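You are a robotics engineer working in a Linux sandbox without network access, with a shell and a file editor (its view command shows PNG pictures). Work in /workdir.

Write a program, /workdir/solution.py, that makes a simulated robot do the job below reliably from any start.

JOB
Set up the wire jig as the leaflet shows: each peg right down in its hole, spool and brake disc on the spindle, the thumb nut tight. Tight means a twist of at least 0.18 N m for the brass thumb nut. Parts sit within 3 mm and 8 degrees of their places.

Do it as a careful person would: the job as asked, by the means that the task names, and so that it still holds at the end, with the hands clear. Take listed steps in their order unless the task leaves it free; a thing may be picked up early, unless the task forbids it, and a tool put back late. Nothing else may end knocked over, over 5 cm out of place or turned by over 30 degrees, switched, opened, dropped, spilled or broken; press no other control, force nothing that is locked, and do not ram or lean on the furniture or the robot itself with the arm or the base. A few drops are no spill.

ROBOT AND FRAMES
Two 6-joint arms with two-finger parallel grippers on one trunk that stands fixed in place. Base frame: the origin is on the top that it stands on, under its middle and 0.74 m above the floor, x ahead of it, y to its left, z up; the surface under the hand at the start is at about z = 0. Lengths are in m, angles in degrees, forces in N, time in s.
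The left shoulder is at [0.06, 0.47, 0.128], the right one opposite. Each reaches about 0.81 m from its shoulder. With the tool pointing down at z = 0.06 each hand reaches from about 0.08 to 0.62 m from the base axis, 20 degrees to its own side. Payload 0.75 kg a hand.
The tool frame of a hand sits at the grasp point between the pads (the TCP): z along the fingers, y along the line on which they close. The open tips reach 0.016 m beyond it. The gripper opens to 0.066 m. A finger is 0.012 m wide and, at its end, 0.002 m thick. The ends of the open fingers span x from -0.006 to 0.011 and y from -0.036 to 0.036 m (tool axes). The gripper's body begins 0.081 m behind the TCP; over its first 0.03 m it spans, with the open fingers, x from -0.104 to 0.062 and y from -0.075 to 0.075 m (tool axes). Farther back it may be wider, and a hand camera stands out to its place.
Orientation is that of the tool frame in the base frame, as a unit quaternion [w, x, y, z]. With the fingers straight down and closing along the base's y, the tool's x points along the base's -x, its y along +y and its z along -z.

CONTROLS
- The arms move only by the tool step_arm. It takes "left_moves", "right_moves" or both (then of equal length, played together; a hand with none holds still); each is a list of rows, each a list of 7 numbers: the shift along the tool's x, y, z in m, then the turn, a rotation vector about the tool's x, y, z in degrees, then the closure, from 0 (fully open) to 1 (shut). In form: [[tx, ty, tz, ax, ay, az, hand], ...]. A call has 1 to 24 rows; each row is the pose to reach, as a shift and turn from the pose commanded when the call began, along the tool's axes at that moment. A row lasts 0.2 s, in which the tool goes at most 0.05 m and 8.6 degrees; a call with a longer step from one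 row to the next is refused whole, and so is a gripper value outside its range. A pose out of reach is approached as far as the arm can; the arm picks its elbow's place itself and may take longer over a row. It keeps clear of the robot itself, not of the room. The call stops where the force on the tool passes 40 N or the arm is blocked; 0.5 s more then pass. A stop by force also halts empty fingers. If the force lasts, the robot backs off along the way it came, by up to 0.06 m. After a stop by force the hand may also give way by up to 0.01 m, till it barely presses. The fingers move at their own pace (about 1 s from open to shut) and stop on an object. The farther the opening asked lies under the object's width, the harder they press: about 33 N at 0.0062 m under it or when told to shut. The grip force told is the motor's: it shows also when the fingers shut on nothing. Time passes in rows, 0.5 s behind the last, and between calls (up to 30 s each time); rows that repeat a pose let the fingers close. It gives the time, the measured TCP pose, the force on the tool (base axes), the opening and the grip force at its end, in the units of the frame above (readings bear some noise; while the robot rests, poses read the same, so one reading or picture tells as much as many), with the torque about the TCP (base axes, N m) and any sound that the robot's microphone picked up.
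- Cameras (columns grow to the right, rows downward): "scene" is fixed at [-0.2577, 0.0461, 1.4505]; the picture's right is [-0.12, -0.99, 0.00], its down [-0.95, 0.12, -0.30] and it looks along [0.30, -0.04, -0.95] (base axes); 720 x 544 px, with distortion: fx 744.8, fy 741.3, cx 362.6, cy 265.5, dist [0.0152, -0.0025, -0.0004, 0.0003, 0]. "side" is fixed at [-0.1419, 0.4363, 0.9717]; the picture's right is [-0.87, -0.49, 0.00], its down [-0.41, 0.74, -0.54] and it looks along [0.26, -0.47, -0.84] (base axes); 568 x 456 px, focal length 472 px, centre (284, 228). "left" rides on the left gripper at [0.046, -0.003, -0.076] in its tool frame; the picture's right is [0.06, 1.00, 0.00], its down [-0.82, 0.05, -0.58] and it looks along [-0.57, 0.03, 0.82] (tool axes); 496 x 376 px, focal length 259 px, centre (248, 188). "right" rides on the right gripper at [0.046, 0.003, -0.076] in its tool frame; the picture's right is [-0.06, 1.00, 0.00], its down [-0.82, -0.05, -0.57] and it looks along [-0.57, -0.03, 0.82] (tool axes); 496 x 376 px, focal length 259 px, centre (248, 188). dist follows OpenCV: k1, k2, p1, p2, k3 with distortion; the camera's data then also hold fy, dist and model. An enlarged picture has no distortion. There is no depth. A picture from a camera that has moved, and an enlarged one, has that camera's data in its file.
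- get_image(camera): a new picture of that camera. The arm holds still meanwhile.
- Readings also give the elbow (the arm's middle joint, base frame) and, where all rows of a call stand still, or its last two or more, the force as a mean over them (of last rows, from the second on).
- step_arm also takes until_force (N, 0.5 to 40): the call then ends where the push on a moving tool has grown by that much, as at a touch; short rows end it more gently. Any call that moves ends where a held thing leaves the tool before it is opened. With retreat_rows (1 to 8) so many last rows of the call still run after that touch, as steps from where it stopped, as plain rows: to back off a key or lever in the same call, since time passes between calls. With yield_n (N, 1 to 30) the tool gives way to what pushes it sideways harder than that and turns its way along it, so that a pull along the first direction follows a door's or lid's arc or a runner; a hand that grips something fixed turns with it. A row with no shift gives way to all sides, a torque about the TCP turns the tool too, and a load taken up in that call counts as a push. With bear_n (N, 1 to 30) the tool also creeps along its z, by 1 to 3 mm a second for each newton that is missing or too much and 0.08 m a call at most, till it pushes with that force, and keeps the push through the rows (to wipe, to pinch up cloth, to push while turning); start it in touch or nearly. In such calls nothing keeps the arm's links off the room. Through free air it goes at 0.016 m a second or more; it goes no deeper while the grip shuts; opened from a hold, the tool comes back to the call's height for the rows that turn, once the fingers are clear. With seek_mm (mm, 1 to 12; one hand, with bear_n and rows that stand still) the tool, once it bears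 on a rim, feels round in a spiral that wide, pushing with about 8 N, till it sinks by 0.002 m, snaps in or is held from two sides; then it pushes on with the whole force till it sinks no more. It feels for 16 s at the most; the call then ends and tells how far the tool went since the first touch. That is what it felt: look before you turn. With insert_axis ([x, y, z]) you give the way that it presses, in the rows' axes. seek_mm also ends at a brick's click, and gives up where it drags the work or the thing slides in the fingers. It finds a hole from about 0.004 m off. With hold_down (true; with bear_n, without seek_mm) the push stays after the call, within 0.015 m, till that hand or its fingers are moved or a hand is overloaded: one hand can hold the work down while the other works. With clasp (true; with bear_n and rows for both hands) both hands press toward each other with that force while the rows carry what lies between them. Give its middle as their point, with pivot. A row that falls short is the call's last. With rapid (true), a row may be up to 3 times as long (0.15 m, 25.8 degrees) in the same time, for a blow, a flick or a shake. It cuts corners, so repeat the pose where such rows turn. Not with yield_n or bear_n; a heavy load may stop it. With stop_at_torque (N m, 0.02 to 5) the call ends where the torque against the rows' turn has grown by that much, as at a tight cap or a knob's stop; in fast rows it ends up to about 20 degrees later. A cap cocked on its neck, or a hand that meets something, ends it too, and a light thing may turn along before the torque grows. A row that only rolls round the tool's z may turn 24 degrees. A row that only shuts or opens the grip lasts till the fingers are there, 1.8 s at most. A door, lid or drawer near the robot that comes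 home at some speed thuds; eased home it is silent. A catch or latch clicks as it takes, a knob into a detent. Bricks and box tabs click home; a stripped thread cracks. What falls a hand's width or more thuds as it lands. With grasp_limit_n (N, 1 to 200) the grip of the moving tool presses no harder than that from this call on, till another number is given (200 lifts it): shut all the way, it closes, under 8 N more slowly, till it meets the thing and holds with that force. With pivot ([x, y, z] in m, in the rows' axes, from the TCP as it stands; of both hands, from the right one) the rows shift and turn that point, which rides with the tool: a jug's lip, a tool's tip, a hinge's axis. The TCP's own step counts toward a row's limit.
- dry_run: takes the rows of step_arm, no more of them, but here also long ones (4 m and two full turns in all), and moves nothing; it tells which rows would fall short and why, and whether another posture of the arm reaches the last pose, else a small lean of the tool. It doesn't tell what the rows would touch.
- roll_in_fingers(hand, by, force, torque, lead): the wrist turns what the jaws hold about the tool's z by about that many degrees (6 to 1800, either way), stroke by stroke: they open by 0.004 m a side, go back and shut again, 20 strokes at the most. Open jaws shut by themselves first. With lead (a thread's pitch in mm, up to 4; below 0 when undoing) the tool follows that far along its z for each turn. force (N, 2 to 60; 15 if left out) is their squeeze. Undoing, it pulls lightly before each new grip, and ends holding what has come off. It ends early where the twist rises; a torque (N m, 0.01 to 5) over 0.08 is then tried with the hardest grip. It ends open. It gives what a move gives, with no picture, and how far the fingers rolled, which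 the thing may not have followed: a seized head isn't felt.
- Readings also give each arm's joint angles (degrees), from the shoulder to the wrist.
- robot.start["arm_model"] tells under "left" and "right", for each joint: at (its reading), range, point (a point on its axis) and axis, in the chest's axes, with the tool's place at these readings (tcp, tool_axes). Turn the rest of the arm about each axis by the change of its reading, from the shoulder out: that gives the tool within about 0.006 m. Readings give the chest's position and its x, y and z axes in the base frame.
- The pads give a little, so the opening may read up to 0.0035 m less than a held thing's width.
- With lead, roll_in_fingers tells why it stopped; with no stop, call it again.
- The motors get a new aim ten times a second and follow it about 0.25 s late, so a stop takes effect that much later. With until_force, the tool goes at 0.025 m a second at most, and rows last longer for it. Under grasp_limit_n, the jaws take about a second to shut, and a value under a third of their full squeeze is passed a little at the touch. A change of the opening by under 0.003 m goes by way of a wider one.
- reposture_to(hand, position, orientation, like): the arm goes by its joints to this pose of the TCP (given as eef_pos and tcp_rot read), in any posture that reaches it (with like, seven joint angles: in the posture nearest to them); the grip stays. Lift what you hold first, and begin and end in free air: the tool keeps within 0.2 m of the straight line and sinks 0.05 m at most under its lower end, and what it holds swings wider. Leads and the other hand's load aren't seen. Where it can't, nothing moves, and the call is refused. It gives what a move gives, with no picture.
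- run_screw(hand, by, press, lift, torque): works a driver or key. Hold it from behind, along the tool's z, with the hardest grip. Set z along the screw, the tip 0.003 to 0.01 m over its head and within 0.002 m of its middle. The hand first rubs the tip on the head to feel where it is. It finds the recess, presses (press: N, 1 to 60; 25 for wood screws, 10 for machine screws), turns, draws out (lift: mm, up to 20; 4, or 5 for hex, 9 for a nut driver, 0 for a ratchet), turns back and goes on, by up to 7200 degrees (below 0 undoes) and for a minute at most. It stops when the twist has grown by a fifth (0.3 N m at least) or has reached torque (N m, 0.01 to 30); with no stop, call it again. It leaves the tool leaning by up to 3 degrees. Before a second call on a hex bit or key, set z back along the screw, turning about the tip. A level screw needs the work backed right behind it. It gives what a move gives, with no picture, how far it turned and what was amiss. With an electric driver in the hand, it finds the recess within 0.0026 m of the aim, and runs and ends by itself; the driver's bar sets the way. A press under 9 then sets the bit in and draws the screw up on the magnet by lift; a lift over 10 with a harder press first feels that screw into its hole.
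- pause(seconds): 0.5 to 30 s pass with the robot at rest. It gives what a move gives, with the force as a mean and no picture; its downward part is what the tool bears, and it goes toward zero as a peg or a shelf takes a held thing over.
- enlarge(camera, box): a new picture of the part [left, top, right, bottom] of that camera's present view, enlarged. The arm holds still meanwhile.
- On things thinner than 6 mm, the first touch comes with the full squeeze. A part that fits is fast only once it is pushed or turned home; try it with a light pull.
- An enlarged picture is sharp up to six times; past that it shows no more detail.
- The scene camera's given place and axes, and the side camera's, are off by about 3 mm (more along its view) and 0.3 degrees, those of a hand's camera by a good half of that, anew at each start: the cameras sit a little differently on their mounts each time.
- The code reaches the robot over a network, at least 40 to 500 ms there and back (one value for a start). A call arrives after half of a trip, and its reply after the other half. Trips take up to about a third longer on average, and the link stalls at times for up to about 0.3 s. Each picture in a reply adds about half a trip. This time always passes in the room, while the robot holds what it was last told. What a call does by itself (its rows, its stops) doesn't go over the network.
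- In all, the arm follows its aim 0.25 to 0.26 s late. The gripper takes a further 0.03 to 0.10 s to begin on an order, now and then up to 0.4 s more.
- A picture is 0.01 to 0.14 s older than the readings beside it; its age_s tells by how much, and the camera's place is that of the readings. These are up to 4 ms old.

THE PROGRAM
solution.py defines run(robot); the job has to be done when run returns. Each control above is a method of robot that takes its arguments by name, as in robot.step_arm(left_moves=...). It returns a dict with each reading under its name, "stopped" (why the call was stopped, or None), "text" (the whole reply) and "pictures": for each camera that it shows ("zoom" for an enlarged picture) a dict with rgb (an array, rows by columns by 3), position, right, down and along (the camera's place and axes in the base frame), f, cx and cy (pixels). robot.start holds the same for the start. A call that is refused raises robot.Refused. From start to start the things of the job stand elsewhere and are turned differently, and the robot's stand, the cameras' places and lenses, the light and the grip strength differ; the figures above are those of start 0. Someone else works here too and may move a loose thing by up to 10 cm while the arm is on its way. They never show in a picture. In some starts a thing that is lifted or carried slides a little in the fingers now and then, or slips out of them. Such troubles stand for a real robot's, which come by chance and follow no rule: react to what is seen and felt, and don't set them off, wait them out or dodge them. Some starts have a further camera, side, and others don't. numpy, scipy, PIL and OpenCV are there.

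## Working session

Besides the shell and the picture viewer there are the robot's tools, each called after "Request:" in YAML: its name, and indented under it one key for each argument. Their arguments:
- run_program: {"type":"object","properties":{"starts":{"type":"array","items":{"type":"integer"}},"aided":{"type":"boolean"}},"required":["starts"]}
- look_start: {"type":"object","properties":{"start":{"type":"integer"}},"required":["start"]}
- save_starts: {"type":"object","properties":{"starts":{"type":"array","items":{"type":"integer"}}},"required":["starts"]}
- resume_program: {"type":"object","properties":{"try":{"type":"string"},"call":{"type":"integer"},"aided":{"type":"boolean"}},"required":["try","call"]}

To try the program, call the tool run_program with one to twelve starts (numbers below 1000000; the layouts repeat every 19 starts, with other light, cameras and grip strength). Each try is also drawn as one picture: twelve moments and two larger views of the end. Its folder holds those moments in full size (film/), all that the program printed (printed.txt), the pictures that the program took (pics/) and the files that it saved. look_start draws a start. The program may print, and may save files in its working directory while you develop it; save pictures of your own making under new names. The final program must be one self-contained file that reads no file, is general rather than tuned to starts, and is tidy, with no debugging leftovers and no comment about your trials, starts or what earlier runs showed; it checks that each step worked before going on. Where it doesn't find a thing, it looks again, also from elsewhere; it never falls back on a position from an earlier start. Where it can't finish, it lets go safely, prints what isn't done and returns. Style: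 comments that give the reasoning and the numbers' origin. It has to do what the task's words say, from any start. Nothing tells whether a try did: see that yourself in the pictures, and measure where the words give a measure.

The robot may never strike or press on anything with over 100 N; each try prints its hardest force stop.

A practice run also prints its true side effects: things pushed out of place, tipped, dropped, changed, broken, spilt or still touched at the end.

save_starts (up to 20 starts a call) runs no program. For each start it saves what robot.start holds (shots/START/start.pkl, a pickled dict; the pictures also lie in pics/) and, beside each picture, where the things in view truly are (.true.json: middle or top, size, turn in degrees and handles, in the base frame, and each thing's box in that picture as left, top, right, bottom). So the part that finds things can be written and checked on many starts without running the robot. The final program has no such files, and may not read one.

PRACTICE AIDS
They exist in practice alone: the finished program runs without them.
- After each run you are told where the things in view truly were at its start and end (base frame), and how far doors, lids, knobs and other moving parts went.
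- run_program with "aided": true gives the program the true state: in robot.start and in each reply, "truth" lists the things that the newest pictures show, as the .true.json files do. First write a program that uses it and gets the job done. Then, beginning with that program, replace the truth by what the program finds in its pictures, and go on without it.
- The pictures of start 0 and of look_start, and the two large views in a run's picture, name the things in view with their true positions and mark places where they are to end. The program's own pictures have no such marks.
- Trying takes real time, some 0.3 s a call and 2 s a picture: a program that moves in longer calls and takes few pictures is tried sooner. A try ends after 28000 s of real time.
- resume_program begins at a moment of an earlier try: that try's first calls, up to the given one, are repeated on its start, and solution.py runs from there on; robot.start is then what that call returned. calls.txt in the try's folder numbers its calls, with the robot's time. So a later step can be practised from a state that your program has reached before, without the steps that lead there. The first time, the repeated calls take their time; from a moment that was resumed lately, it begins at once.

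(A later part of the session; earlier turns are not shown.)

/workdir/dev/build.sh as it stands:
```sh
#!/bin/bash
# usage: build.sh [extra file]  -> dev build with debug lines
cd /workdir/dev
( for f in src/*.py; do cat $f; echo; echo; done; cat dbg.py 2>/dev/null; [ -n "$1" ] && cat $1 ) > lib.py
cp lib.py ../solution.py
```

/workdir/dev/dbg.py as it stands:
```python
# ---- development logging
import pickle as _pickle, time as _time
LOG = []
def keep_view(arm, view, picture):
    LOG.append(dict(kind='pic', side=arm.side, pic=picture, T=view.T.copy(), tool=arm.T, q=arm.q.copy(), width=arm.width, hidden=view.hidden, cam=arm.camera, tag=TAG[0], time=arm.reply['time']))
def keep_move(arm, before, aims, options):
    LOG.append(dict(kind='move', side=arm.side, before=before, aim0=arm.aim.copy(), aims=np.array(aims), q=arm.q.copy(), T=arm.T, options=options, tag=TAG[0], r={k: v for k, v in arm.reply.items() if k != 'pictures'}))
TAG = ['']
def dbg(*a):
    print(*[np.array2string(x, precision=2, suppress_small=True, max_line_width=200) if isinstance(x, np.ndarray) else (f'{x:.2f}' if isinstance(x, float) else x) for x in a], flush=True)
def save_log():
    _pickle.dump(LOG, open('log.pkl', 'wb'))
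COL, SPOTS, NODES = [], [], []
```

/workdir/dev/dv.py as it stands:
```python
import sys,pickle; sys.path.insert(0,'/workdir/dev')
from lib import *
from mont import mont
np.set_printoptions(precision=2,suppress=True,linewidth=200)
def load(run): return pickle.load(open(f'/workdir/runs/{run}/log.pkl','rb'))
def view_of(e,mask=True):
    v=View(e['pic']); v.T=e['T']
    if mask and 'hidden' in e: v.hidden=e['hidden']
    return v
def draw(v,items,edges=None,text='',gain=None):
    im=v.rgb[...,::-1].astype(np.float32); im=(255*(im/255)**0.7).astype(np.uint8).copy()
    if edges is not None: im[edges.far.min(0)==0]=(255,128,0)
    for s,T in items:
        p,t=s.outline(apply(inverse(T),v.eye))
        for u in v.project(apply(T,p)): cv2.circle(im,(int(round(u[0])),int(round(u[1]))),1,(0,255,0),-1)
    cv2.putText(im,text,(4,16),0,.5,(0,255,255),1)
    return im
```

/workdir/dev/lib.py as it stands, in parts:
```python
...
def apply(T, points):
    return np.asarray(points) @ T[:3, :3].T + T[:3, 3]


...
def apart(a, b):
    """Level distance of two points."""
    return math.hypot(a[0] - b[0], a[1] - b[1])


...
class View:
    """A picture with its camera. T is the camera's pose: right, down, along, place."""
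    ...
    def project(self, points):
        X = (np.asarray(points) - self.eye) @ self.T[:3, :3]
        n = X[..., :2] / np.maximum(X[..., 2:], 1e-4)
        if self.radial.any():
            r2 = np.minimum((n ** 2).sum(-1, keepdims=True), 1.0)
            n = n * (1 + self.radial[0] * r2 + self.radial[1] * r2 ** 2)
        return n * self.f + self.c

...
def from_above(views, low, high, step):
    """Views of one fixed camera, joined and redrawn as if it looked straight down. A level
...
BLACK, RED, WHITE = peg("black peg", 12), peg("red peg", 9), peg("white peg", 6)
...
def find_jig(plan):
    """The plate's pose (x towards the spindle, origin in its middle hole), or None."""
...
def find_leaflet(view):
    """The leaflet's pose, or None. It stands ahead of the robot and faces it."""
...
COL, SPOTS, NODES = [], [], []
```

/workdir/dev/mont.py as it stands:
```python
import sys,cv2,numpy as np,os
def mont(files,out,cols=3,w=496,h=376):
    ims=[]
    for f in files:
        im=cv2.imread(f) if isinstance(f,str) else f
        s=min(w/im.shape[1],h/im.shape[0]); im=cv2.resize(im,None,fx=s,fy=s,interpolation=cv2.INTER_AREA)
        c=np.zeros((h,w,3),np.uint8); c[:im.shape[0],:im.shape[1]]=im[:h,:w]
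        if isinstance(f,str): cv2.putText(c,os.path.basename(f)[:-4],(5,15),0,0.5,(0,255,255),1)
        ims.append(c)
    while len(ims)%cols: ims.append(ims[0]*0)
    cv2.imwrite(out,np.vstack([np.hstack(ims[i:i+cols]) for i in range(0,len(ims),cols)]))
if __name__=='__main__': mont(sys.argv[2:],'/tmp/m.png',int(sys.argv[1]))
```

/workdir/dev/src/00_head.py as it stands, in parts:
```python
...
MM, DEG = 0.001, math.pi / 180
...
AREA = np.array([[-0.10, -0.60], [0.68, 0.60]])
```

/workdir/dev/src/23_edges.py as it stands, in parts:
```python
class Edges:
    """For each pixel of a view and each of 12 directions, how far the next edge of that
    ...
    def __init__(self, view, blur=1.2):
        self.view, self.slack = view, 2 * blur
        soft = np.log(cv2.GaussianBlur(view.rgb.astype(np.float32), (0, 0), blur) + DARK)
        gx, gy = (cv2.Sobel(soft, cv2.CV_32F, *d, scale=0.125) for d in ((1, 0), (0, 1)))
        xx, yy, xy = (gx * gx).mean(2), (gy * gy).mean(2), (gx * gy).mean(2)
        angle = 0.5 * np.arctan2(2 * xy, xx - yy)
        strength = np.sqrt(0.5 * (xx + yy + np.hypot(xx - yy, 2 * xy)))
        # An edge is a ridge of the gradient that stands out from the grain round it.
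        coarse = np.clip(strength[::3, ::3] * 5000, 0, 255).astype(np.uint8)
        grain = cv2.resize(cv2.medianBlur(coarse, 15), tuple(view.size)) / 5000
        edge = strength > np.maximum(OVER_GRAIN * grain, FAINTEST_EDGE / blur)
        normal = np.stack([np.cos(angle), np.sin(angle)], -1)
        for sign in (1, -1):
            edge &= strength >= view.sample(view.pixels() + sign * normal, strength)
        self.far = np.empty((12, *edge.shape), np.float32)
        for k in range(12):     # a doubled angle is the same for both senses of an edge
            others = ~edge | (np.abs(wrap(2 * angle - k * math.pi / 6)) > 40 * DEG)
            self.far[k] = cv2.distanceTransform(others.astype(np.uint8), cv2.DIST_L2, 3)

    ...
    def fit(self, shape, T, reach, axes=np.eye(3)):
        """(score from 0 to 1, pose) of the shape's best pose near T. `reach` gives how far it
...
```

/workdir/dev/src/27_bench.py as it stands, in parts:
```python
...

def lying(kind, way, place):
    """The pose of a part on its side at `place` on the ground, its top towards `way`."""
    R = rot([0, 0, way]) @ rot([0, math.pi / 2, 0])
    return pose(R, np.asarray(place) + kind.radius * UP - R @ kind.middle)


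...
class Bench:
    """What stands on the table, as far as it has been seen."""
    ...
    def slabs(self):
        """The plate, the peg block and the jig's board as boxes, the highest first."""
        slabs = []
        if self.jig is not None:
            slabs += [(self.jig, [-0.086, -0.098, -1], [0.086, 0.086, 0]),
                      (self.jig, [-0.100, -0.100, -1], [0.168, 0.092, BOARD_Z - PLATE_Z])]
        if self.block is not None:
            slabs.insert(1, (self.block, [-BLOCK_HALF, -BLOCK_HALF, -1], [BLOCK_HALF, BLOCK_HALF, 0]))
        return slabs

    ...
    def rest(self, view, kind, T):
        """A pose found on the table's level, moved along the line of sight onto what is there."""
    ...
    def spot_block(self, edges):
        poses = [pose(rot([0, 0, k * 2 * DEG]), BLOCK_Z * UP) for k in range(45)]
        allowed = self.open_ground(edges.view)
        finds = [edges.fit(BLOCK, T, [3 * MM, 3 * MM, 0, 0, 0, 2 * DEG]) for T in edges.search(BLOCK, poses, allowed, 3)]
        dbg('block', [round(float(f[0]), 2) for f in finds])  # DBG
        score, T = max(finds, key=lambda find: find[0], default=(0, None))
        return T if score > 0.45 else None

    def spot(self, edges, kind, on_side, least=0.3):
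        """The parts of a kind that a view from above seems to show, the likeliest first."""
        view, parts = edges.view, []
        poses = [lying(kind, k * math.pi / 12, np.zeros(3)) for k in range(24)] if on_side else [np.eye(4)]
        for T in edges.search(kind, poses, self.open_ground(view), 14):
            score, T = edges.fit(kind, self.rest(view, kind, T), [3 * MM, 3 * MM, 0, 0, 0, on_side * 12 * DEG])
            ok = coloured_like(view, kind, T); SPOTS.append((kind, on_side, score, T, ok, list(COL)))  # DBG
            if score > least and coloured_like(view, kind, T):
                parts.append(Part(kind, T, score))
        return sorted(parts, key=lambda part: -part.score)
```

View /tmp/m.png

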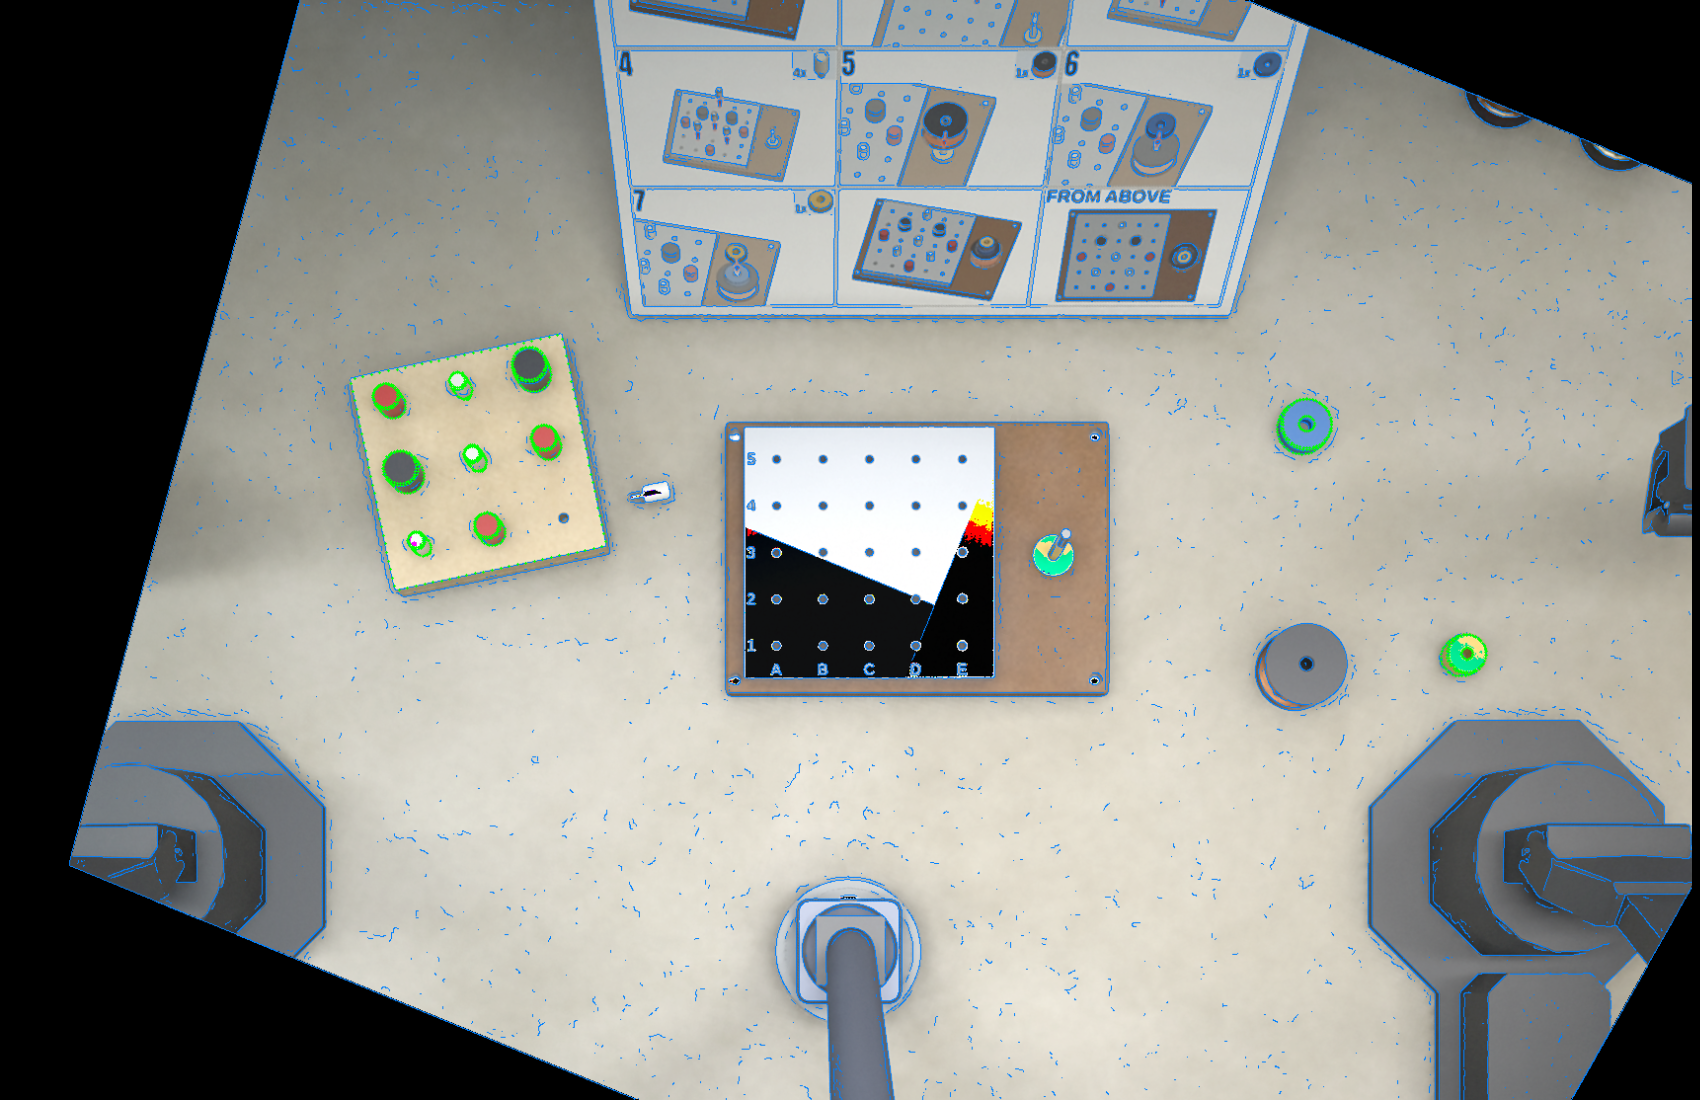

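```bash
cd /workdir && python3 - <<'E'
s=open('/workdir/dev/src/23_edges.py').read()
s=s.replace('''        normal = np.stack(''','''        edge &= cv2.dilate(view.hidden, np.ones((7, 7), np.uint8)) == 0
        normal = np.stack(''')
open('/workdir/dev/src/23_edges.py','w').write(s)
s=open('/workdir/dev/src/27_bench.py').read()
s=s.replace("[-0.086, -0.098, -1], [0.086, 0.086, 0]","[-0.086, -0.086, -1], [0.086, 0.086, 0]")
s=s.replace('''            score, T = edges.fit(kind, self.rest(view, kind, T), [3 * MM, 3 * MM, 0, 0, 0, on_side * 12 * DEG])
''','''            reach = 0.5 * kind.height       # seen askew, its foot may have been taken for its top
            score, T = edges.fit(kind, self.rest(view, kind, T), [reach, reach, 0, 0, 0, on_side * 15 * DEG])
''')
s=s.replace('''        return sorted(parts, key=lambda part: -part.score)
''','''        return distinct(parts)
''').replace('''def lying(kind''','''def distinct(parts):
    """The parts by falling score, without those that overlap a better one."""
    kept = []
    for part in sorted(parts, key=lambda part: -part.score):
        if all(apart(part.middle, other.middle) > 0.9 * (part.kind.radius + other.kind.radius) for other in kept):
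            kept.append(part)
    return kept


def lying(kind''')
open('/workdir/dev/src/27_bench.py','w').write(s)
s=open('/workdir/dev/dv.py').read()
s=s.replace("im=(255*(im/255)**0.7)","im=(255*(im.clip(0,255)/255)**0.7)")
s+='''
def crop(v,p,r,k):
    u=v.project(p); x,y=int(u[0]-r),int(u[1]-r)
    rgb=cv2.resize(np.ascontiguousarray(v.rgb[max(y,0):y+2*r,max(x,0):x+2*r]),None,fx=k,fy=k,interpolation=cv2.INTER_NEAREST); x,y=max(x,0),max(y,0)
    w=View(dict(rgb=rgb,f=v.f[0]*k,cx=(v.c[0]+.5-x)*k,cy=(v.c[1]+.5-y)*k,right=v.T[:3,0],down=v.T[:3,1],along=v.T[:3,2],position=v.eye)); return w,(x,y)
def drawcrop(E,kind,T,r=35,k=5,text=''):
    w,(x,y)=crop(E.view,apply(T,kind.middle),r,k)
    class F: pass
    f=F(); f.far=cv2.resize(np.ascontiguousarray(E.far[:,y:y+2*r,x:x+2*r].min(0)),None,fx=k,fy=k,interpolation=cv2.INTER_NEAREST)[None].copy()
    f.far=f.far[:,:w.size[1],:w.size[0]]; f.far[:,::2]=1
    return draw(w,[(kind,T)],f,text)
'''
open('/workdir/dev/dv.py','w').write(s)
E
dev/build.sh; cd dev; cat > a18.py <<'E'
from dv import *
s=3
L=load(f'005_start{s}'); vs=[View(e['pic']) for e in L if e.get('tag')=='tile']; e=[e for e in L if e.get('tag')=='scene'][0]; sc=View(e['pic'])
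P=from_above(vs,*AREA,.0007); E=Edges(P,1.0)
B=Bench([[.06,.47,.128],[.06,-.47,.128]]); B.jig=find_jig(P); B.leaflet=find_leaflet(sc); B.block=B.spot_block(E)
B.spot(E,WHITE,True); S=sorted(SPOTS,key=lambda x:-x[2])[:10]
ims=[drawcrop(E,x[0],x[3],text='%.2f %s'%(x[2],x[4])) for x in S]
SPOTS.clear(); B.spot(E,WHITE,False); S=sorted(SPOTS,key=lambda x:-x[2])[:5]
ims+=[drawcrop(E,x[0],x[3],text='%.2f %s'%(x[2],x[4])) for x in S]
mont(ims,'/tmp/m.png',5,350,350)
E
python3 a18.py
```

```text
leaflet 0.84 [0.36, 0.38, 0.39, 0.73]
block [0.7, 0.52, 0.5]
```

View /tmp/m.png

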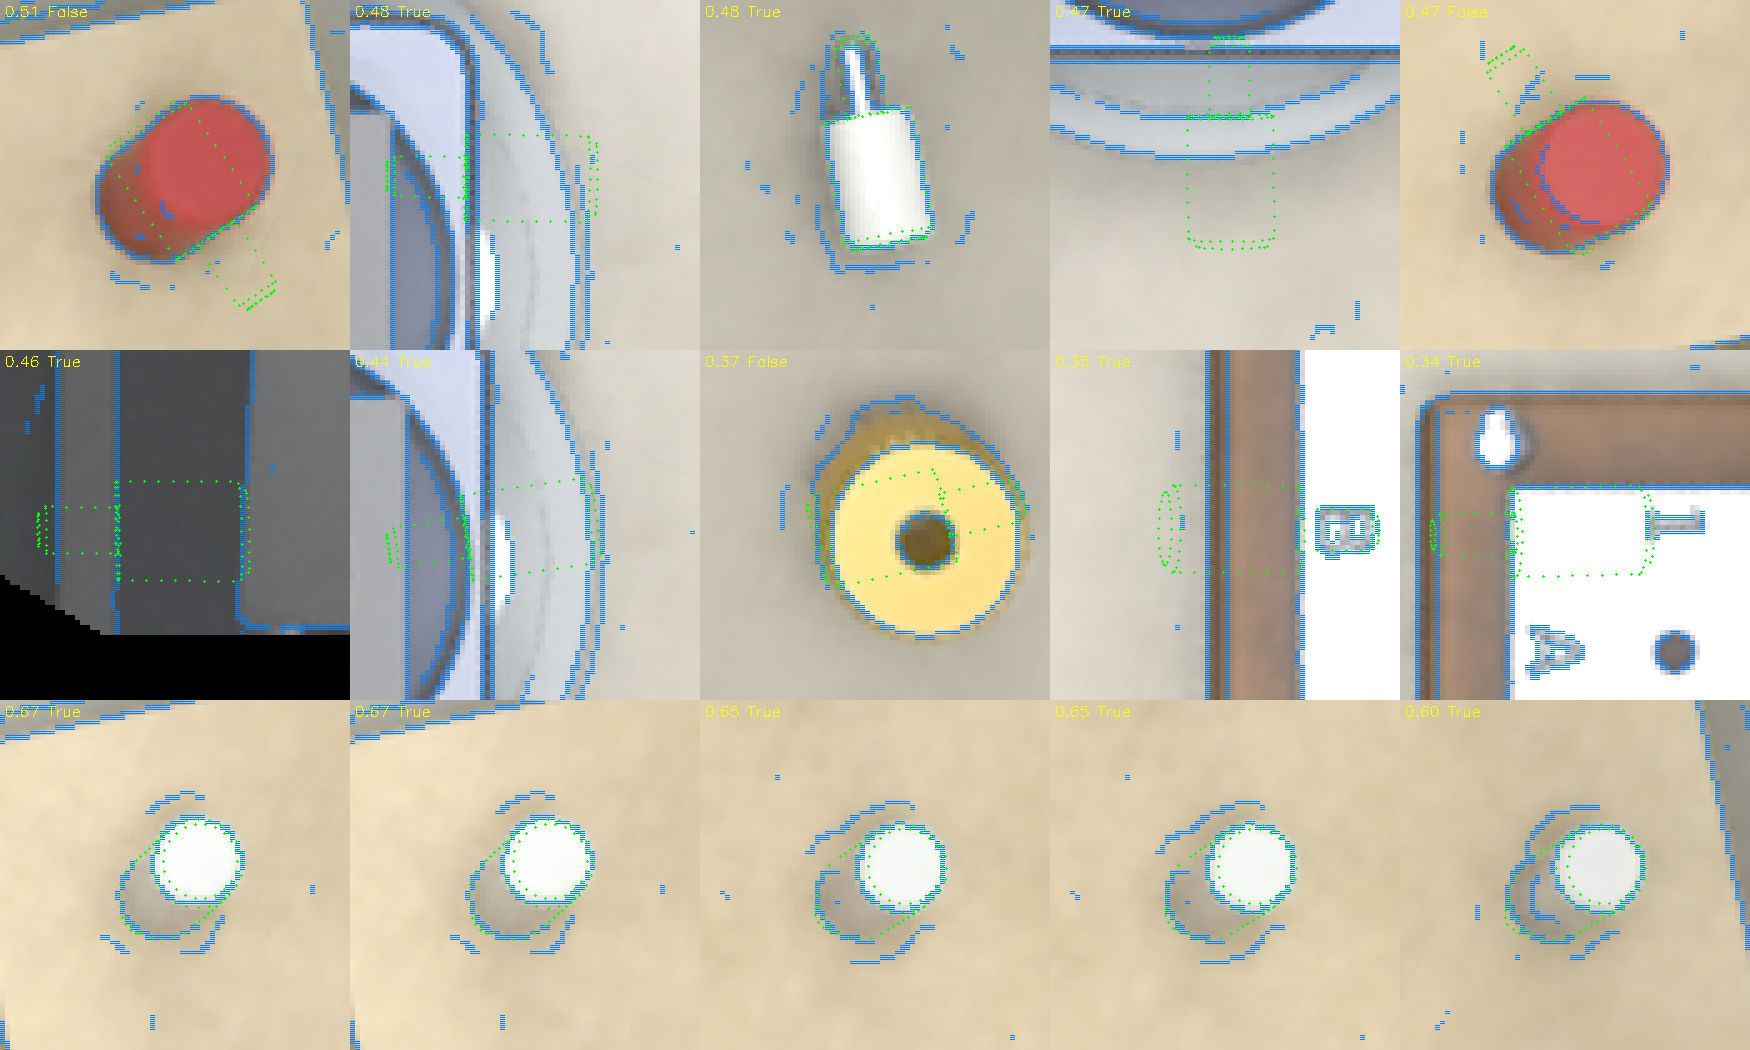

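```bash
cd /workdir; ls -la dev dev/src; cat dev/build.sh; wc -l dev/src/*.py
```

```text
dev:
total 188
drwxr-xr-x 4 agent agent  4096 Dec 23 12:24 .
drwxr-xr-x 7 agent agent  4096 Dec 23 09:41 ..
-rw-r--r-- 1 agent agent  1269 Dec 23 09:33 a1.py
-rw-r--r-- 1 agent agent   955 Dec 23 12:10 a10.py
-rw-r--r-- 1 agent agent  2139 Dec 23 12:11 a11.py
-rw-r--r-- 1 agent agent   570 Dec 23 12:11 a12.py
-rw-r--r-- 1 agent agent   824 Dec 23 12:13 a13.py
-rw-r--r-- 1 agent agent   675 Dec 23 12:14 a14.py
-rw-r--r-- 1 agent agent   865 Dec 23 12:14 a15.py
-rw-r--r-- 1 agent agent   439 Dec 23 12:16 a16.py
-rw-r--r-- 1 agent agent  1082 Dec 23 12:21 a17.py
-rw-r--r-- 1 agent agent   630 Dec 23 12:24 a18.py
-rw-r--r-- 1 agent agent  2739 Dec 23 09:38 a2.py
-rw-r--r-- 1 agent agent   573 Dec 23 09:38 a3.py
-rw-r--r-- 1 agent agent   712 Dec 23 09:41 a4.py
-rw-r--r-- 1 agent agent   829 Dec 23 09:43 a5.py
-rw-r--r-- 1 agent agent  1069 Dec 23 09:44 a6.py
-rw-r--r-- 1 agent agent   637 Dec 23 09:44 a7.py
-rw-r--r-- 1 agent agent   628 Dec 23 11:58 a8.py
-rw-r--r-- 1 agent agent   766 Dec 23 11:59 a9.py
-rw-r--r-- 1 agent agent  3154 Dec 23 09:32 base.py
-rwxr-xr-x 1 agent agent   222 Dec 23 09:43 build.sh
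-rw-r--r-- 1 agent agent   872 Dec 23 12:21 dbg.py
-rw-r--r-- 1 agent agent  1523 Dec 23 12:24 dv.py
-rw-r--r-- 1 agent agent  1128 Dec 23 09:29 e1.py
-rw-r--r-- 1 agent agent  1840 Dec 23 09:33 e2.py
-rw-r--r-- 1 agent agent   998 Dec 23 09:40 e3.py
-rw-r--r-- 1 agent agent  3632 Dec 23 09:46 e4.py
-rw-r--r-- 1 agent agent  1114 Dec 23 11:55 e5.py
-rw-r--r-- 1 agent agent  1082 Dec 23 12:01 e6.py
-rw-r--r-- 1 agent agent  1231 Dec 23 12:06 e7.py
-rw-r--r-- 1 agent agent 43501 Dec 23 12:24 lib.py
-rw-r--r-- 1 agent agent   667 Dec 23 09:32 mont.py
drwxr-xr-x 2 agent agent  4096 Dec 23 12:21 src
drwxr-xr-x 2 agent agent  4096 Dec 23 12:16 src_old
-rw-r--r-- 1 agent agent  1472 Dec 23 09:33 vis.py
-rw-r--r-- 1 agent agent  2001 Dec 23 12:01 x.py

dev/src:
total 68
drwxr-xr-x 2 agent agent  4096 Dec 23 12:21 .
drwxr-xr-x 4 agent agent  4096 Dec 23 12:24 ..
-rw-r--r-- 1 agent agent  1030 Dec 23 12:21 00_head.py
-rw-r--r-- 1 agent agent  1782 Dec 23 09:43 10_geom.py
-rw-r--r-- 1 agent agent  3740 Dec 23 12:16 20_view.py
-rw-r--r-- 1 agent agent  4124 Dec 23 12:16 22_solid.py
-rw-r--r-- 1 agent agent  5359 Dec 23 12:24 23_edges.py
-rw-r--r-- 1 agent agent  5810 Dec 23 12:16 25_jig.py
-rw-r--r-- 1 agent agent  2430 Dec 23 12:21 26_leaflet.py
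-rw-r--r-- 1 agent agent  6692 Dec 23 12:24 27_bench.py
-rw-r--r-- 1 agent agent 11644 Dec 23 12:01 30_arm.py
#!/bin/bash
# usage: build.sh [extra file]  -> dev build with debug lines
cd /workdir/dev
( for f in src/*.py; do cat $f; echo; echo; done; cat dbg.py 2>/dev/null; [ -n "$1" ] && cat $1 ) > lib.py
cp lib.py ../solution.py
   34 dev/src/00_head.py
   75 dev/src/10_geom.py
   78 dev/src/20_view.py
   78 dev/src/22_solid.py
   84 dev/src/23_edges.py
  120 dev/src/25_jig.py
   42 dev/src/26_leaflet.py
  136 dev/src/27_bench.py
  245 dev/src/30_arm.py
  892 total
```

```bash
cd /workdir/dev; cat src/00_head.py src/10_geom.py src/20_view.py src/22_solid.py src/23_edges.py
```

```text
import math

import cv2
import numpy as np
from scipy.optimize import least_squares
from scipy.spatial.transform import Rotation

MM, DEG = 0.001, math.pi / 180
PIXEL_CENTRE = 0.5
DARK = 12.0
CLEAR_EDGE = 0.03
PLATE_Z = 0.026
PITCH = 0.032
HOLE_R = 0.0032
SPINDLE_X = 0.128
WRIST_TO_TCP = 0.20
NEAR_REACH, FAR_REACH = 0.14, 0.592
LIMIT_MARGIN = 6 * DEG
FULL_OPENING = 0.066
FRICTION = np.radians([0.27, 0.85, 0.45, 0.2, 0.2, 0.2])
SAG = np.radians([0.0, -0.7, 0.0, 0.0, -0.1, 0.0])
STILL = 0.06 * DEG
ROW_SHIFT, ROW_TURN, MOST_ROWS = 0.045, 7.8 * DEG, 24
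FINGER_OUTLINE = np.array([[-0.003, -0.0005, 0.017], [0.008, -0.0005, 0.017], [0.008, 0.003, 0.017],
                           [-0.022, 0.002, -0.05], [0.028, 0.002, -0.05], [0.028, 0.02, -0.05],
                           [0.028, 0.06, -0.05], [-0.022, 0.06, -0.05]])
BOARD_Z = 0.013
SPOT_NOISE = 0.2
ADAPT = 0.4
OVER_GRAIN, FAINTEST_EDGE = 2.5, 0.006
LEAFLET_SCORE = 0.45
BLOCK_Z, BLOCK_HALF = 0.021, 0.075
COLLAR_Z = 0.017
AREA = np.array([[-0.10, -0.60], [0.68, 0.60]])
UP = np.array([0.0, 0.0, 1.0])


def rot(v):
    """Rotation matrix of a rotation vector (Rodrigues' formula)."""
    x, y, z = v
    a = math.sqrt(x * x + y * y + z * z)
    if a < 1e-12:
        return np.eye(3)
    k = np.array([[0, -z, y], [z, 0, -x], [-y, x, 0]]) / a
    return np.eye(3) + math.sin(a) * k + (1 - math.cos(a)) * k @ k


def rotvec(R):
    return Rotation.from_matrix(R).as_rotvec()


def pose(R, p):
    T = np.eye(4)
    T[:3, :3], T[:3, 3] = R, p
    return T


def inverse(T):
    return pose(T[:3, :3].T, -T[:3, :3].T @ T[:3, 3])


def apply(T, points):
    return np.asarray(points) @ T[:3, :3].T + T[:3, 3]


def shifted(T, d):
    return pose(T[:3, :3], T[:3, 3] + d)


def unit(v):
    return np.asarray(v, float) / np.linalg.norm(v)


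def heading(angle):
    return np.array([math.cos(angle), math.sin(angle), 0.0])


def wrap(angle):
    return (angle + math.pi) % (2 * math.pi) - math.pi


def at_height(p, z):
    return np.array([p[0], p[1], z])


def apart(a, b):
    """Level distance of two points."""
    return math.hypot(a[0] - b[0], a[1] - b[1])


def angle_between(a, b):
    return math.acos(np.clip(unit(a) @ unit(b), -1, 1))


def fingers_down(yaw, lean=0.0):
    """Tool axes with the camera looking along `yaw`; a positive lean points the
    fingers that way too, so that the camera's side is the lower one."""
    return rot([0, 0, yaw]) @ rot([0, -lean, 0]) @ np.diag([-1.0, 1.0, -1.0])


def between(A, B, t):
    w = rotvec(B[:3, :3] @ A[:3, :3].T)
    return pose(rot(w * t) @ A[:3, :3], A[:3, 3] + t * (B[:3, 3] - A[:3, 3]))


def across(axis):
    """Two unit vectors at right angles to an axis and to each other."""
    a = unit(np.cross(axis, [1, 0, 0] if abs(axis[0]) < 0.8 else [0, 1, 0]))
    return a, np.cross(axis, a)
class View:
    """A picture with its camera. T is the camera's pose: right, down, along, place."""

    def __init__(self, picture):
        self.rgb = np.asarray(picture["rgb"])
        self.f = np.array([picture["f"], picture.get("fy", picture["f"])], float)
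        self.c = np.array([picture["cx"], picture["cy"]], float) - PIXEL_CENTRE
        self.radial = np.asarray(picture.get("dist", [0, 0]), float)[:2]
        axes = np.array([picture["right"], picture["down"], picture["along"]]).T
        self.T = pose(Rotation.from_matrix(axes).as_matrix(), picture["position"])
        self.size = np.array(self.rgb.shape[1::-1])
        self.hidden = np.zeros(self.rgb.shape[:2], np.uint8)

    @property
    def eye(self):
        return self.T[:3, 3]

    def pixels(self):
        return np.stack(np.meshgrid(*map(np.arange, self.size)), -1)

    def project(self, points):
        X = (np.asarray(points) - self.eye) @ self.T[:3, :3]
        n = X[..., :2] / np.maximum(X[..., 2:], 1e-4)
        if self.radial.any():
            r2 = np.minimum((n ** 2).sum(-1, keepdims=True), 1.0)
            n = n * (1 + self.radial[0] * r2 + self.radial[1] * r2 ** 2)
        return n * self.f + self.c

    def on_level(self, uv, z):
        """Where the rays of these pixels meet the height z (pictures without distortion)."""
        n = (np.asarray(uv, float) - self.c) / self.f
        d = np.concatenate([n, np.ones_like(n[..., :1])], -1) @ self.T[:3, :3].T
        return self.eye + d * (z - self.eye[2]) / np.minimum(d[..., 2:], -1e-3)

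    def shows(self, uv, margin=2):
        """Which pixels lie in the picture and not behind the hand's own fingers."""
        inside = ((uv >= margin) & (uv <= self.size - 1 - margin)).all(-1)
        ij = np.clip(uv, 0, self.size - 1).round().astype(int)
        return inside & (self.hidden[ij[..., 1], ij[..., 0]] == 0)

    def sample(self, uv, image=None):
        uv = np.asarray(uv, np.float32)
        grid = uv if uv.ndim == 3 else uv.reshape(1, -1, 2)
        out = cv2.remap(self.rgb if image is None else image, grid, None, cv2.INTER_LINEAR,
                        borderMode=cv2.BORDER_REPLICATE)
        return out.reshape(uv.shape[:-1] + out.shape[2:]).astype(np.float32)

    def colours(self, points):
        return self.sample(self.project(points)) + 1

    def box_round(self, points):
        """The box, of the picture's own shape, that holds these points."""
        uv = self.project(points).reshape(-1, 2)
        lo, hi = uv.min(0), uv.max(0)
        half = self.size / 2 * np.clip(((hi - lo) / self.size).max(), 1 / 6, 1)
        mid = np.clip((lo + hi) / 2, half, self.size - half)
        return [float(v) for v in (*(mid - half), *(mid + half))]


def from_above(views, low, high, step):
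    """Views of one fixed camera, joined and redrawn as if it looked straight down. A level
    circle is then a circle of one size wherever it lies; a pixel is `step` wide on the table."""
    eye = views[0].eye
    w, h = (round((high[k] - low[k]) / step) for k in (0, 1))
    plan = View(dict(rgb=np.zeros((h, w, 3), np.float32), f=eye[2] / step, position=eye,
                     cx=(eye[0] - low[0]) / step, cy=(high[1] - eye[1]) / step,
                     right=[1, 0, 0], down=[0, -1, 0], along=[0, 0, -1]))
    table, seen = plan.on_level(plan.pixels(), 0.0), np.zeros((h, w), bool)
    for view in views:
        uv = view.project(table)
        part, rgb = view.shows(uv), view.sample(uv)
        both = part & seen
        if both.sum() > 500:    # each picture has an exposure of its own
            rgb *= np.median((plan.rgb[both] + 1) / (rgb[both] + 1), axis=0)
        plan.rgb[part] = rgb[part]
        seen |= part
    plan.hidden[~seen] = 1
    return plan
class Solid:
    """A turned part. Its profile, as (radius, height) in mm, runs from the middle of the top
    face down the outside; height 0 is the face that it rests on. `bore` is the radius of the
    hole's mouth in the top face."""

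    def __init__(self, name, profile, bore=0.0):
        self.name, self.profile, self.bore = name, np.array(profile) * MM, bore * MM
        self.radius, self.height = self.profile.max(0)
        self.tip = np.array([0, 0, self.profile[-1, 1]])
        self.middle, self.span = UP * self.height / 2, self.height / 2

    def corners(self, T, margin):
        r = self.radius + margin
        return apply(T, [[x, y, z] for x in (-r, r) for y in (-r, r)
                         for z in (self.tip[2] - margin, self.height + margin)])

    def outline(self, eye):
        """Points on the edges that show from `eye`, and the edges' directions (own frame)."""
        steps = np.diff(self.profile, axis=0)
        normals = np.c_[-steps[:, 1], steps[:, 0]]
        points, tangents = [], []
        rims = [(*self.profile[k], normals[k - 1:k + 1]) for k in range(1, len(steps))]
        if self.bore:
            rims.append((self.bore, self.height, normals[:1]))
        for r, z, faces in rims:
            a = np.linspace(0, 2 * math.pi, int(12 + r / (0.5 * MM)), endpoint=False)
            out = np.c_[np.cos(a), np.sin(a), 0 * a]
            facing = faces[:, :1] * (out @ eye - r) + faces[:, 1:] * (eye[2] - z) > 0
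            points += list((r * out + z * UP)[facing.any(0)])
            tangents += list(np.cross(UP, out)[facing.any(0)])
        level = math.hypot(*eye[:2])
        for (r, z), (dr, dz) in zip(self.profile, steps):
            if dr == 0 and dz < -4 * MM and level > r:      # a long side: its two flanks show
                for sign in (1, -1):
                    out = heading(math.atan2(eye[1], eye[0]) + sign * math.acos(r / level))
                    heights = np.arange(z - MM, z + dz, -2 * MM)
                    points += [r * out + h * UP for h in heights]
                    tangents += [UP] * len(heights)
        points, clear = np.array(points), np.ones(len(points), bool)
        slices = np.vstack([self.profile[:-1] + steps * k / 8 for k in range(8)])
        for r, z in slices:     # another slice of the part may lie between a point and the eye
            t = (z - points[:, 2]) / (eye[2] - points[:, 2])
            crossing = points + t[:, None] * (eye - points)
            clear &= (t < 1e-3) | (t > 1) | (np.hypot(*crossing[:, :2].T) > r - 0.1 * MM)
        return points[clear], np.array(tangents)[clear]


class Drawing:
    """Flat polygons, with their corners in mm, to be fitted like a Solid."""

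    def __init__(self, polygons, spacing):
        self.points, self.tangents = [], []
        for polygon in polygons:
            corners = np.c_[polygon, np.zeros(len(polygon))] * MM
            for a, b in zip(corners, np.roll(corners, -1, axis=0)):
                n = round(np.linalg.norm(b - a) / spacing)
                self.points += [a + (b - a) * (k + 0.5) / n for k in range(n)]
                self.tangents += [unit(b - a)] * n
        self.points, self.tangents = np.array(self.points), np.array(self.tangents)
        self.middle, self.span = self.points.mean(0), self.points.std(0).max()

    def outline(self, eye):
        return self.points, self.tangents


def rectangle(left, bottom, right, top):
    return [(left, bottom), (right, bottom), (right, top), (left, top)]


def peg(name, radius):
    return Solid(name, [(0, 18), (radius - 1, 18), (radius, 16.9), (radius, 0), (2.8, 0), (2.8, -10), (2, -11), (0, -11)])


BLACK, RED, WHITE = peg("black peg", 12), peg("red peg", 9), peg("white peg", 6)
SPOOL = Solid("spool", [(0, 26), (28, 26), (28, 23), (26.5, 23), (26.5, 3), (28, 3), (28, 0), (0, 0)], bore=4.3)
DISC = Solid("brake disc", [(0, 10), (17, 10), (18, 8.9), (18, 0), (0, 0)], bore=5.4)
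NUT = Solid("thumb nut", [(0, 14), (13, 14), (13.8, 13), (13.8, 3.5), (7, 3.5), (7, 0), (0, 0)], bore=4.2)
SPINDLE = Solid("spindle", [(0, 53), (3, 53), (4, 51.5), (4, 0), (14.2, 0), (14.2, -4), (0, -4)])
class Edges:
    """For each pixel of a view and each of 12 directions, how far the next edge of that
    direction is (directional chamfer matching). Steps of log brightness count, as they are
    the same in light and shade."""

    def __init__(self, view, blur=1.2):
        self.view, self.slack = view, 2 * blur
        soft = np.log(cv2.GaussianBlur(view.rgb.astype(np.float32), (0, 0), blur) + DARK)
        gx, gy = (cv2.Sobel(soft, cv2.CV_32F, *d, scale=0.125) for d in ((1, 0), (0, 1)))
        xx, yy, xy = (gx * gx).mean(2), (gy * gy).mean(2), (gx * gy).mean(2)
        angle = 0.5 * np.arctan2(2 * xy, xx - yy)
        strength = np.sqrt(0.5 * (xx + yy + np.hypot(xx - yy, 2 * xy)))
        # An edge is a ridge of the gradient that stands out from the grain round it.
        coarse = np.clip(strength[::3, ::3] * 5000, 0, 255).astype(np.uint8)
        grain = cv2.resize(cv2.medianBlur(coarse, 15), tuple(view.size)) / 5000
        edge = strength > np.maximum(OVER_GRAIN * grain, FAINTEST_EDGE / blur)
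        edge &= cv2.dilate(view.hidden, np.ones((7, 7), np.uint8)) == 0
        normal = np.stack([np.cos(angle), np.sin(angle)], -1)
        for sign in (1, -1):
            edge &= strength >= view.sample(view.pixels() + sign * normal, strength)
        self.far = np.empty((12, *edge.shape), np.float32)
        for k in range(12):     # a doubled angle is the same for both senses of an edge
            others = ~edge | (np.abs(wrap(2 * angle - k * math.pi / 6)) > 40 * DEG)
            self.far[k] = cv2.distanceTransform(others.astype(np.uint8), cv2.DIST_L2, 3)

    def trace(self, shape, T):
        """The shape's edge points that show in the pose T, and their directions' numbers."""
        points, tangents = shape.outline(apply(inverse(T), self.view.eye))
        du, dv = (self.view.project(apply(T, points + 0.1 * MM * tangents))
                  - self.view.project(apply(T, points))).T
        return points, np.round(np.arctan2(du, -dv) / math.pi * 12).astype(int) % 12

    def fit(self, shape, T, reach, axes=np.eye(3)):
        """(score from 0 to 1, pose) of the shape's best pose near T. `reach` gives how far it
        may be shifted along, and turned about, the columns of `axes`. A random search that
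        narrows round its best finds."""
        view, dice = self.view, np.random.default_rng(0)
        reach, middle = np.asarray(reach, float), apply(T, shape.middle)
        stray = (reach[:3].max() + reach[3:].max() * shape.span) * view.f[0] / np.linalg.norm(middle - view.eye)
        best, found = np.zeros((1, 6)), T
        for level in range(7):
            points, ways = self.trace(shape, found)
            width, count = (0.4 * 0.5 ** level, 40) if level else (1, int(np.clip(stray ** 2, 200, 3000)))
            tries = best[:, None] + width * dice.uniform(-1, 1, (len(best), count, 6))
            tries = np.vstack([best, tries.reshape(-1, 6)]).clip(-1, 1)
            R = Rotation.from_rotvec((tries[:, 3:] * reach[3:]) @ axes.T).as_matrix()
            shift = middle + (tries[:, :3] * reach[:3]) @ axes.T
            uv = view.project((apply(T, points) - middle) @ R.transpose(0, 2, 1) + shift[:, None])
            j, i = np.moveaxis(np.clip(uv, 0, view.size - 1).round().astype(int), -1, 0)
            shows = view.shows(uv)
            near = np.clip(1 - self.far[ways, i, j] / max(self.slack, 0.15 * width * stray), 0, 1)
            score = (near * shows).sum(1) / np.maximum(shows.sum(1), 0.7 * len(points))
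            order = np.argsort(0.01 * (tries ** 2 * (reach > 0)).sum(1) - score)[:20]
            best, k = tries[order], order[0]
            found = pose(R[k] @ T[:3, :3], R[k] @ (T[:3, 3] - middle) + shift[k])
        return score[k], found

    def search(self, shape, poses, allowed, most):
        """In a view from above: the best places for the shape, turned and raised as in one of
        `poses`, where the mask `allowed` is set."""
        view = self.view
        near = [cv2.convertScaleAbs(np.clip(1 - far / (1.25 * self.slack), 0, 1), alpha=255) for far in self.far]
        (w, h), best, which = view.size, np.zeros(allowed.shape, np.float32), np.zeros(allowed.shape, np.uint8)
        for k, T in enumerate(poses):
            T = shifted(T, at_height(view.eye - apply(T, shape.middle), 0))     # right under the camera
            points, ways = self.trace(shape, T)
            offsets = (view.project(apply(T, points)) - view.c).round().astype(int)
            marks = np.unique(np.c_[offsets, ways], axis=0)
            total = np.zeros((h, w), np.uint16)
            for dx, dy, way in marks[(np.abs(marks[:, :2]) < view.size).all(1)]:
                total[max(-dy, 0):h - max(dy, 0), max(-dx, 0):w - max(dx, 0)] += \
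                    near[way][max(dy, 0):h - max(-dy, 0), max(dx, 0):w - max(-dx, 0)]
            score = total * np.float32(1 / len(marks))
            which[score > best] = k
            best = np.maximum(best, score)
        best[~allowed], found = 0, []
        for _ in range(most):
            _, top, _, (j, i) = cv2.minMaxLoc(best)
            if top > 0:
                T = poses[which[i, j]]
                middle = apply(T, shape.middle)
                found.append(shifted(T, view.on_level([j, i], middle[2]) - middle))
                cv2.circle(best, (j, i), int(np.abs(offsets).max()), 0, -1)
        return found
```

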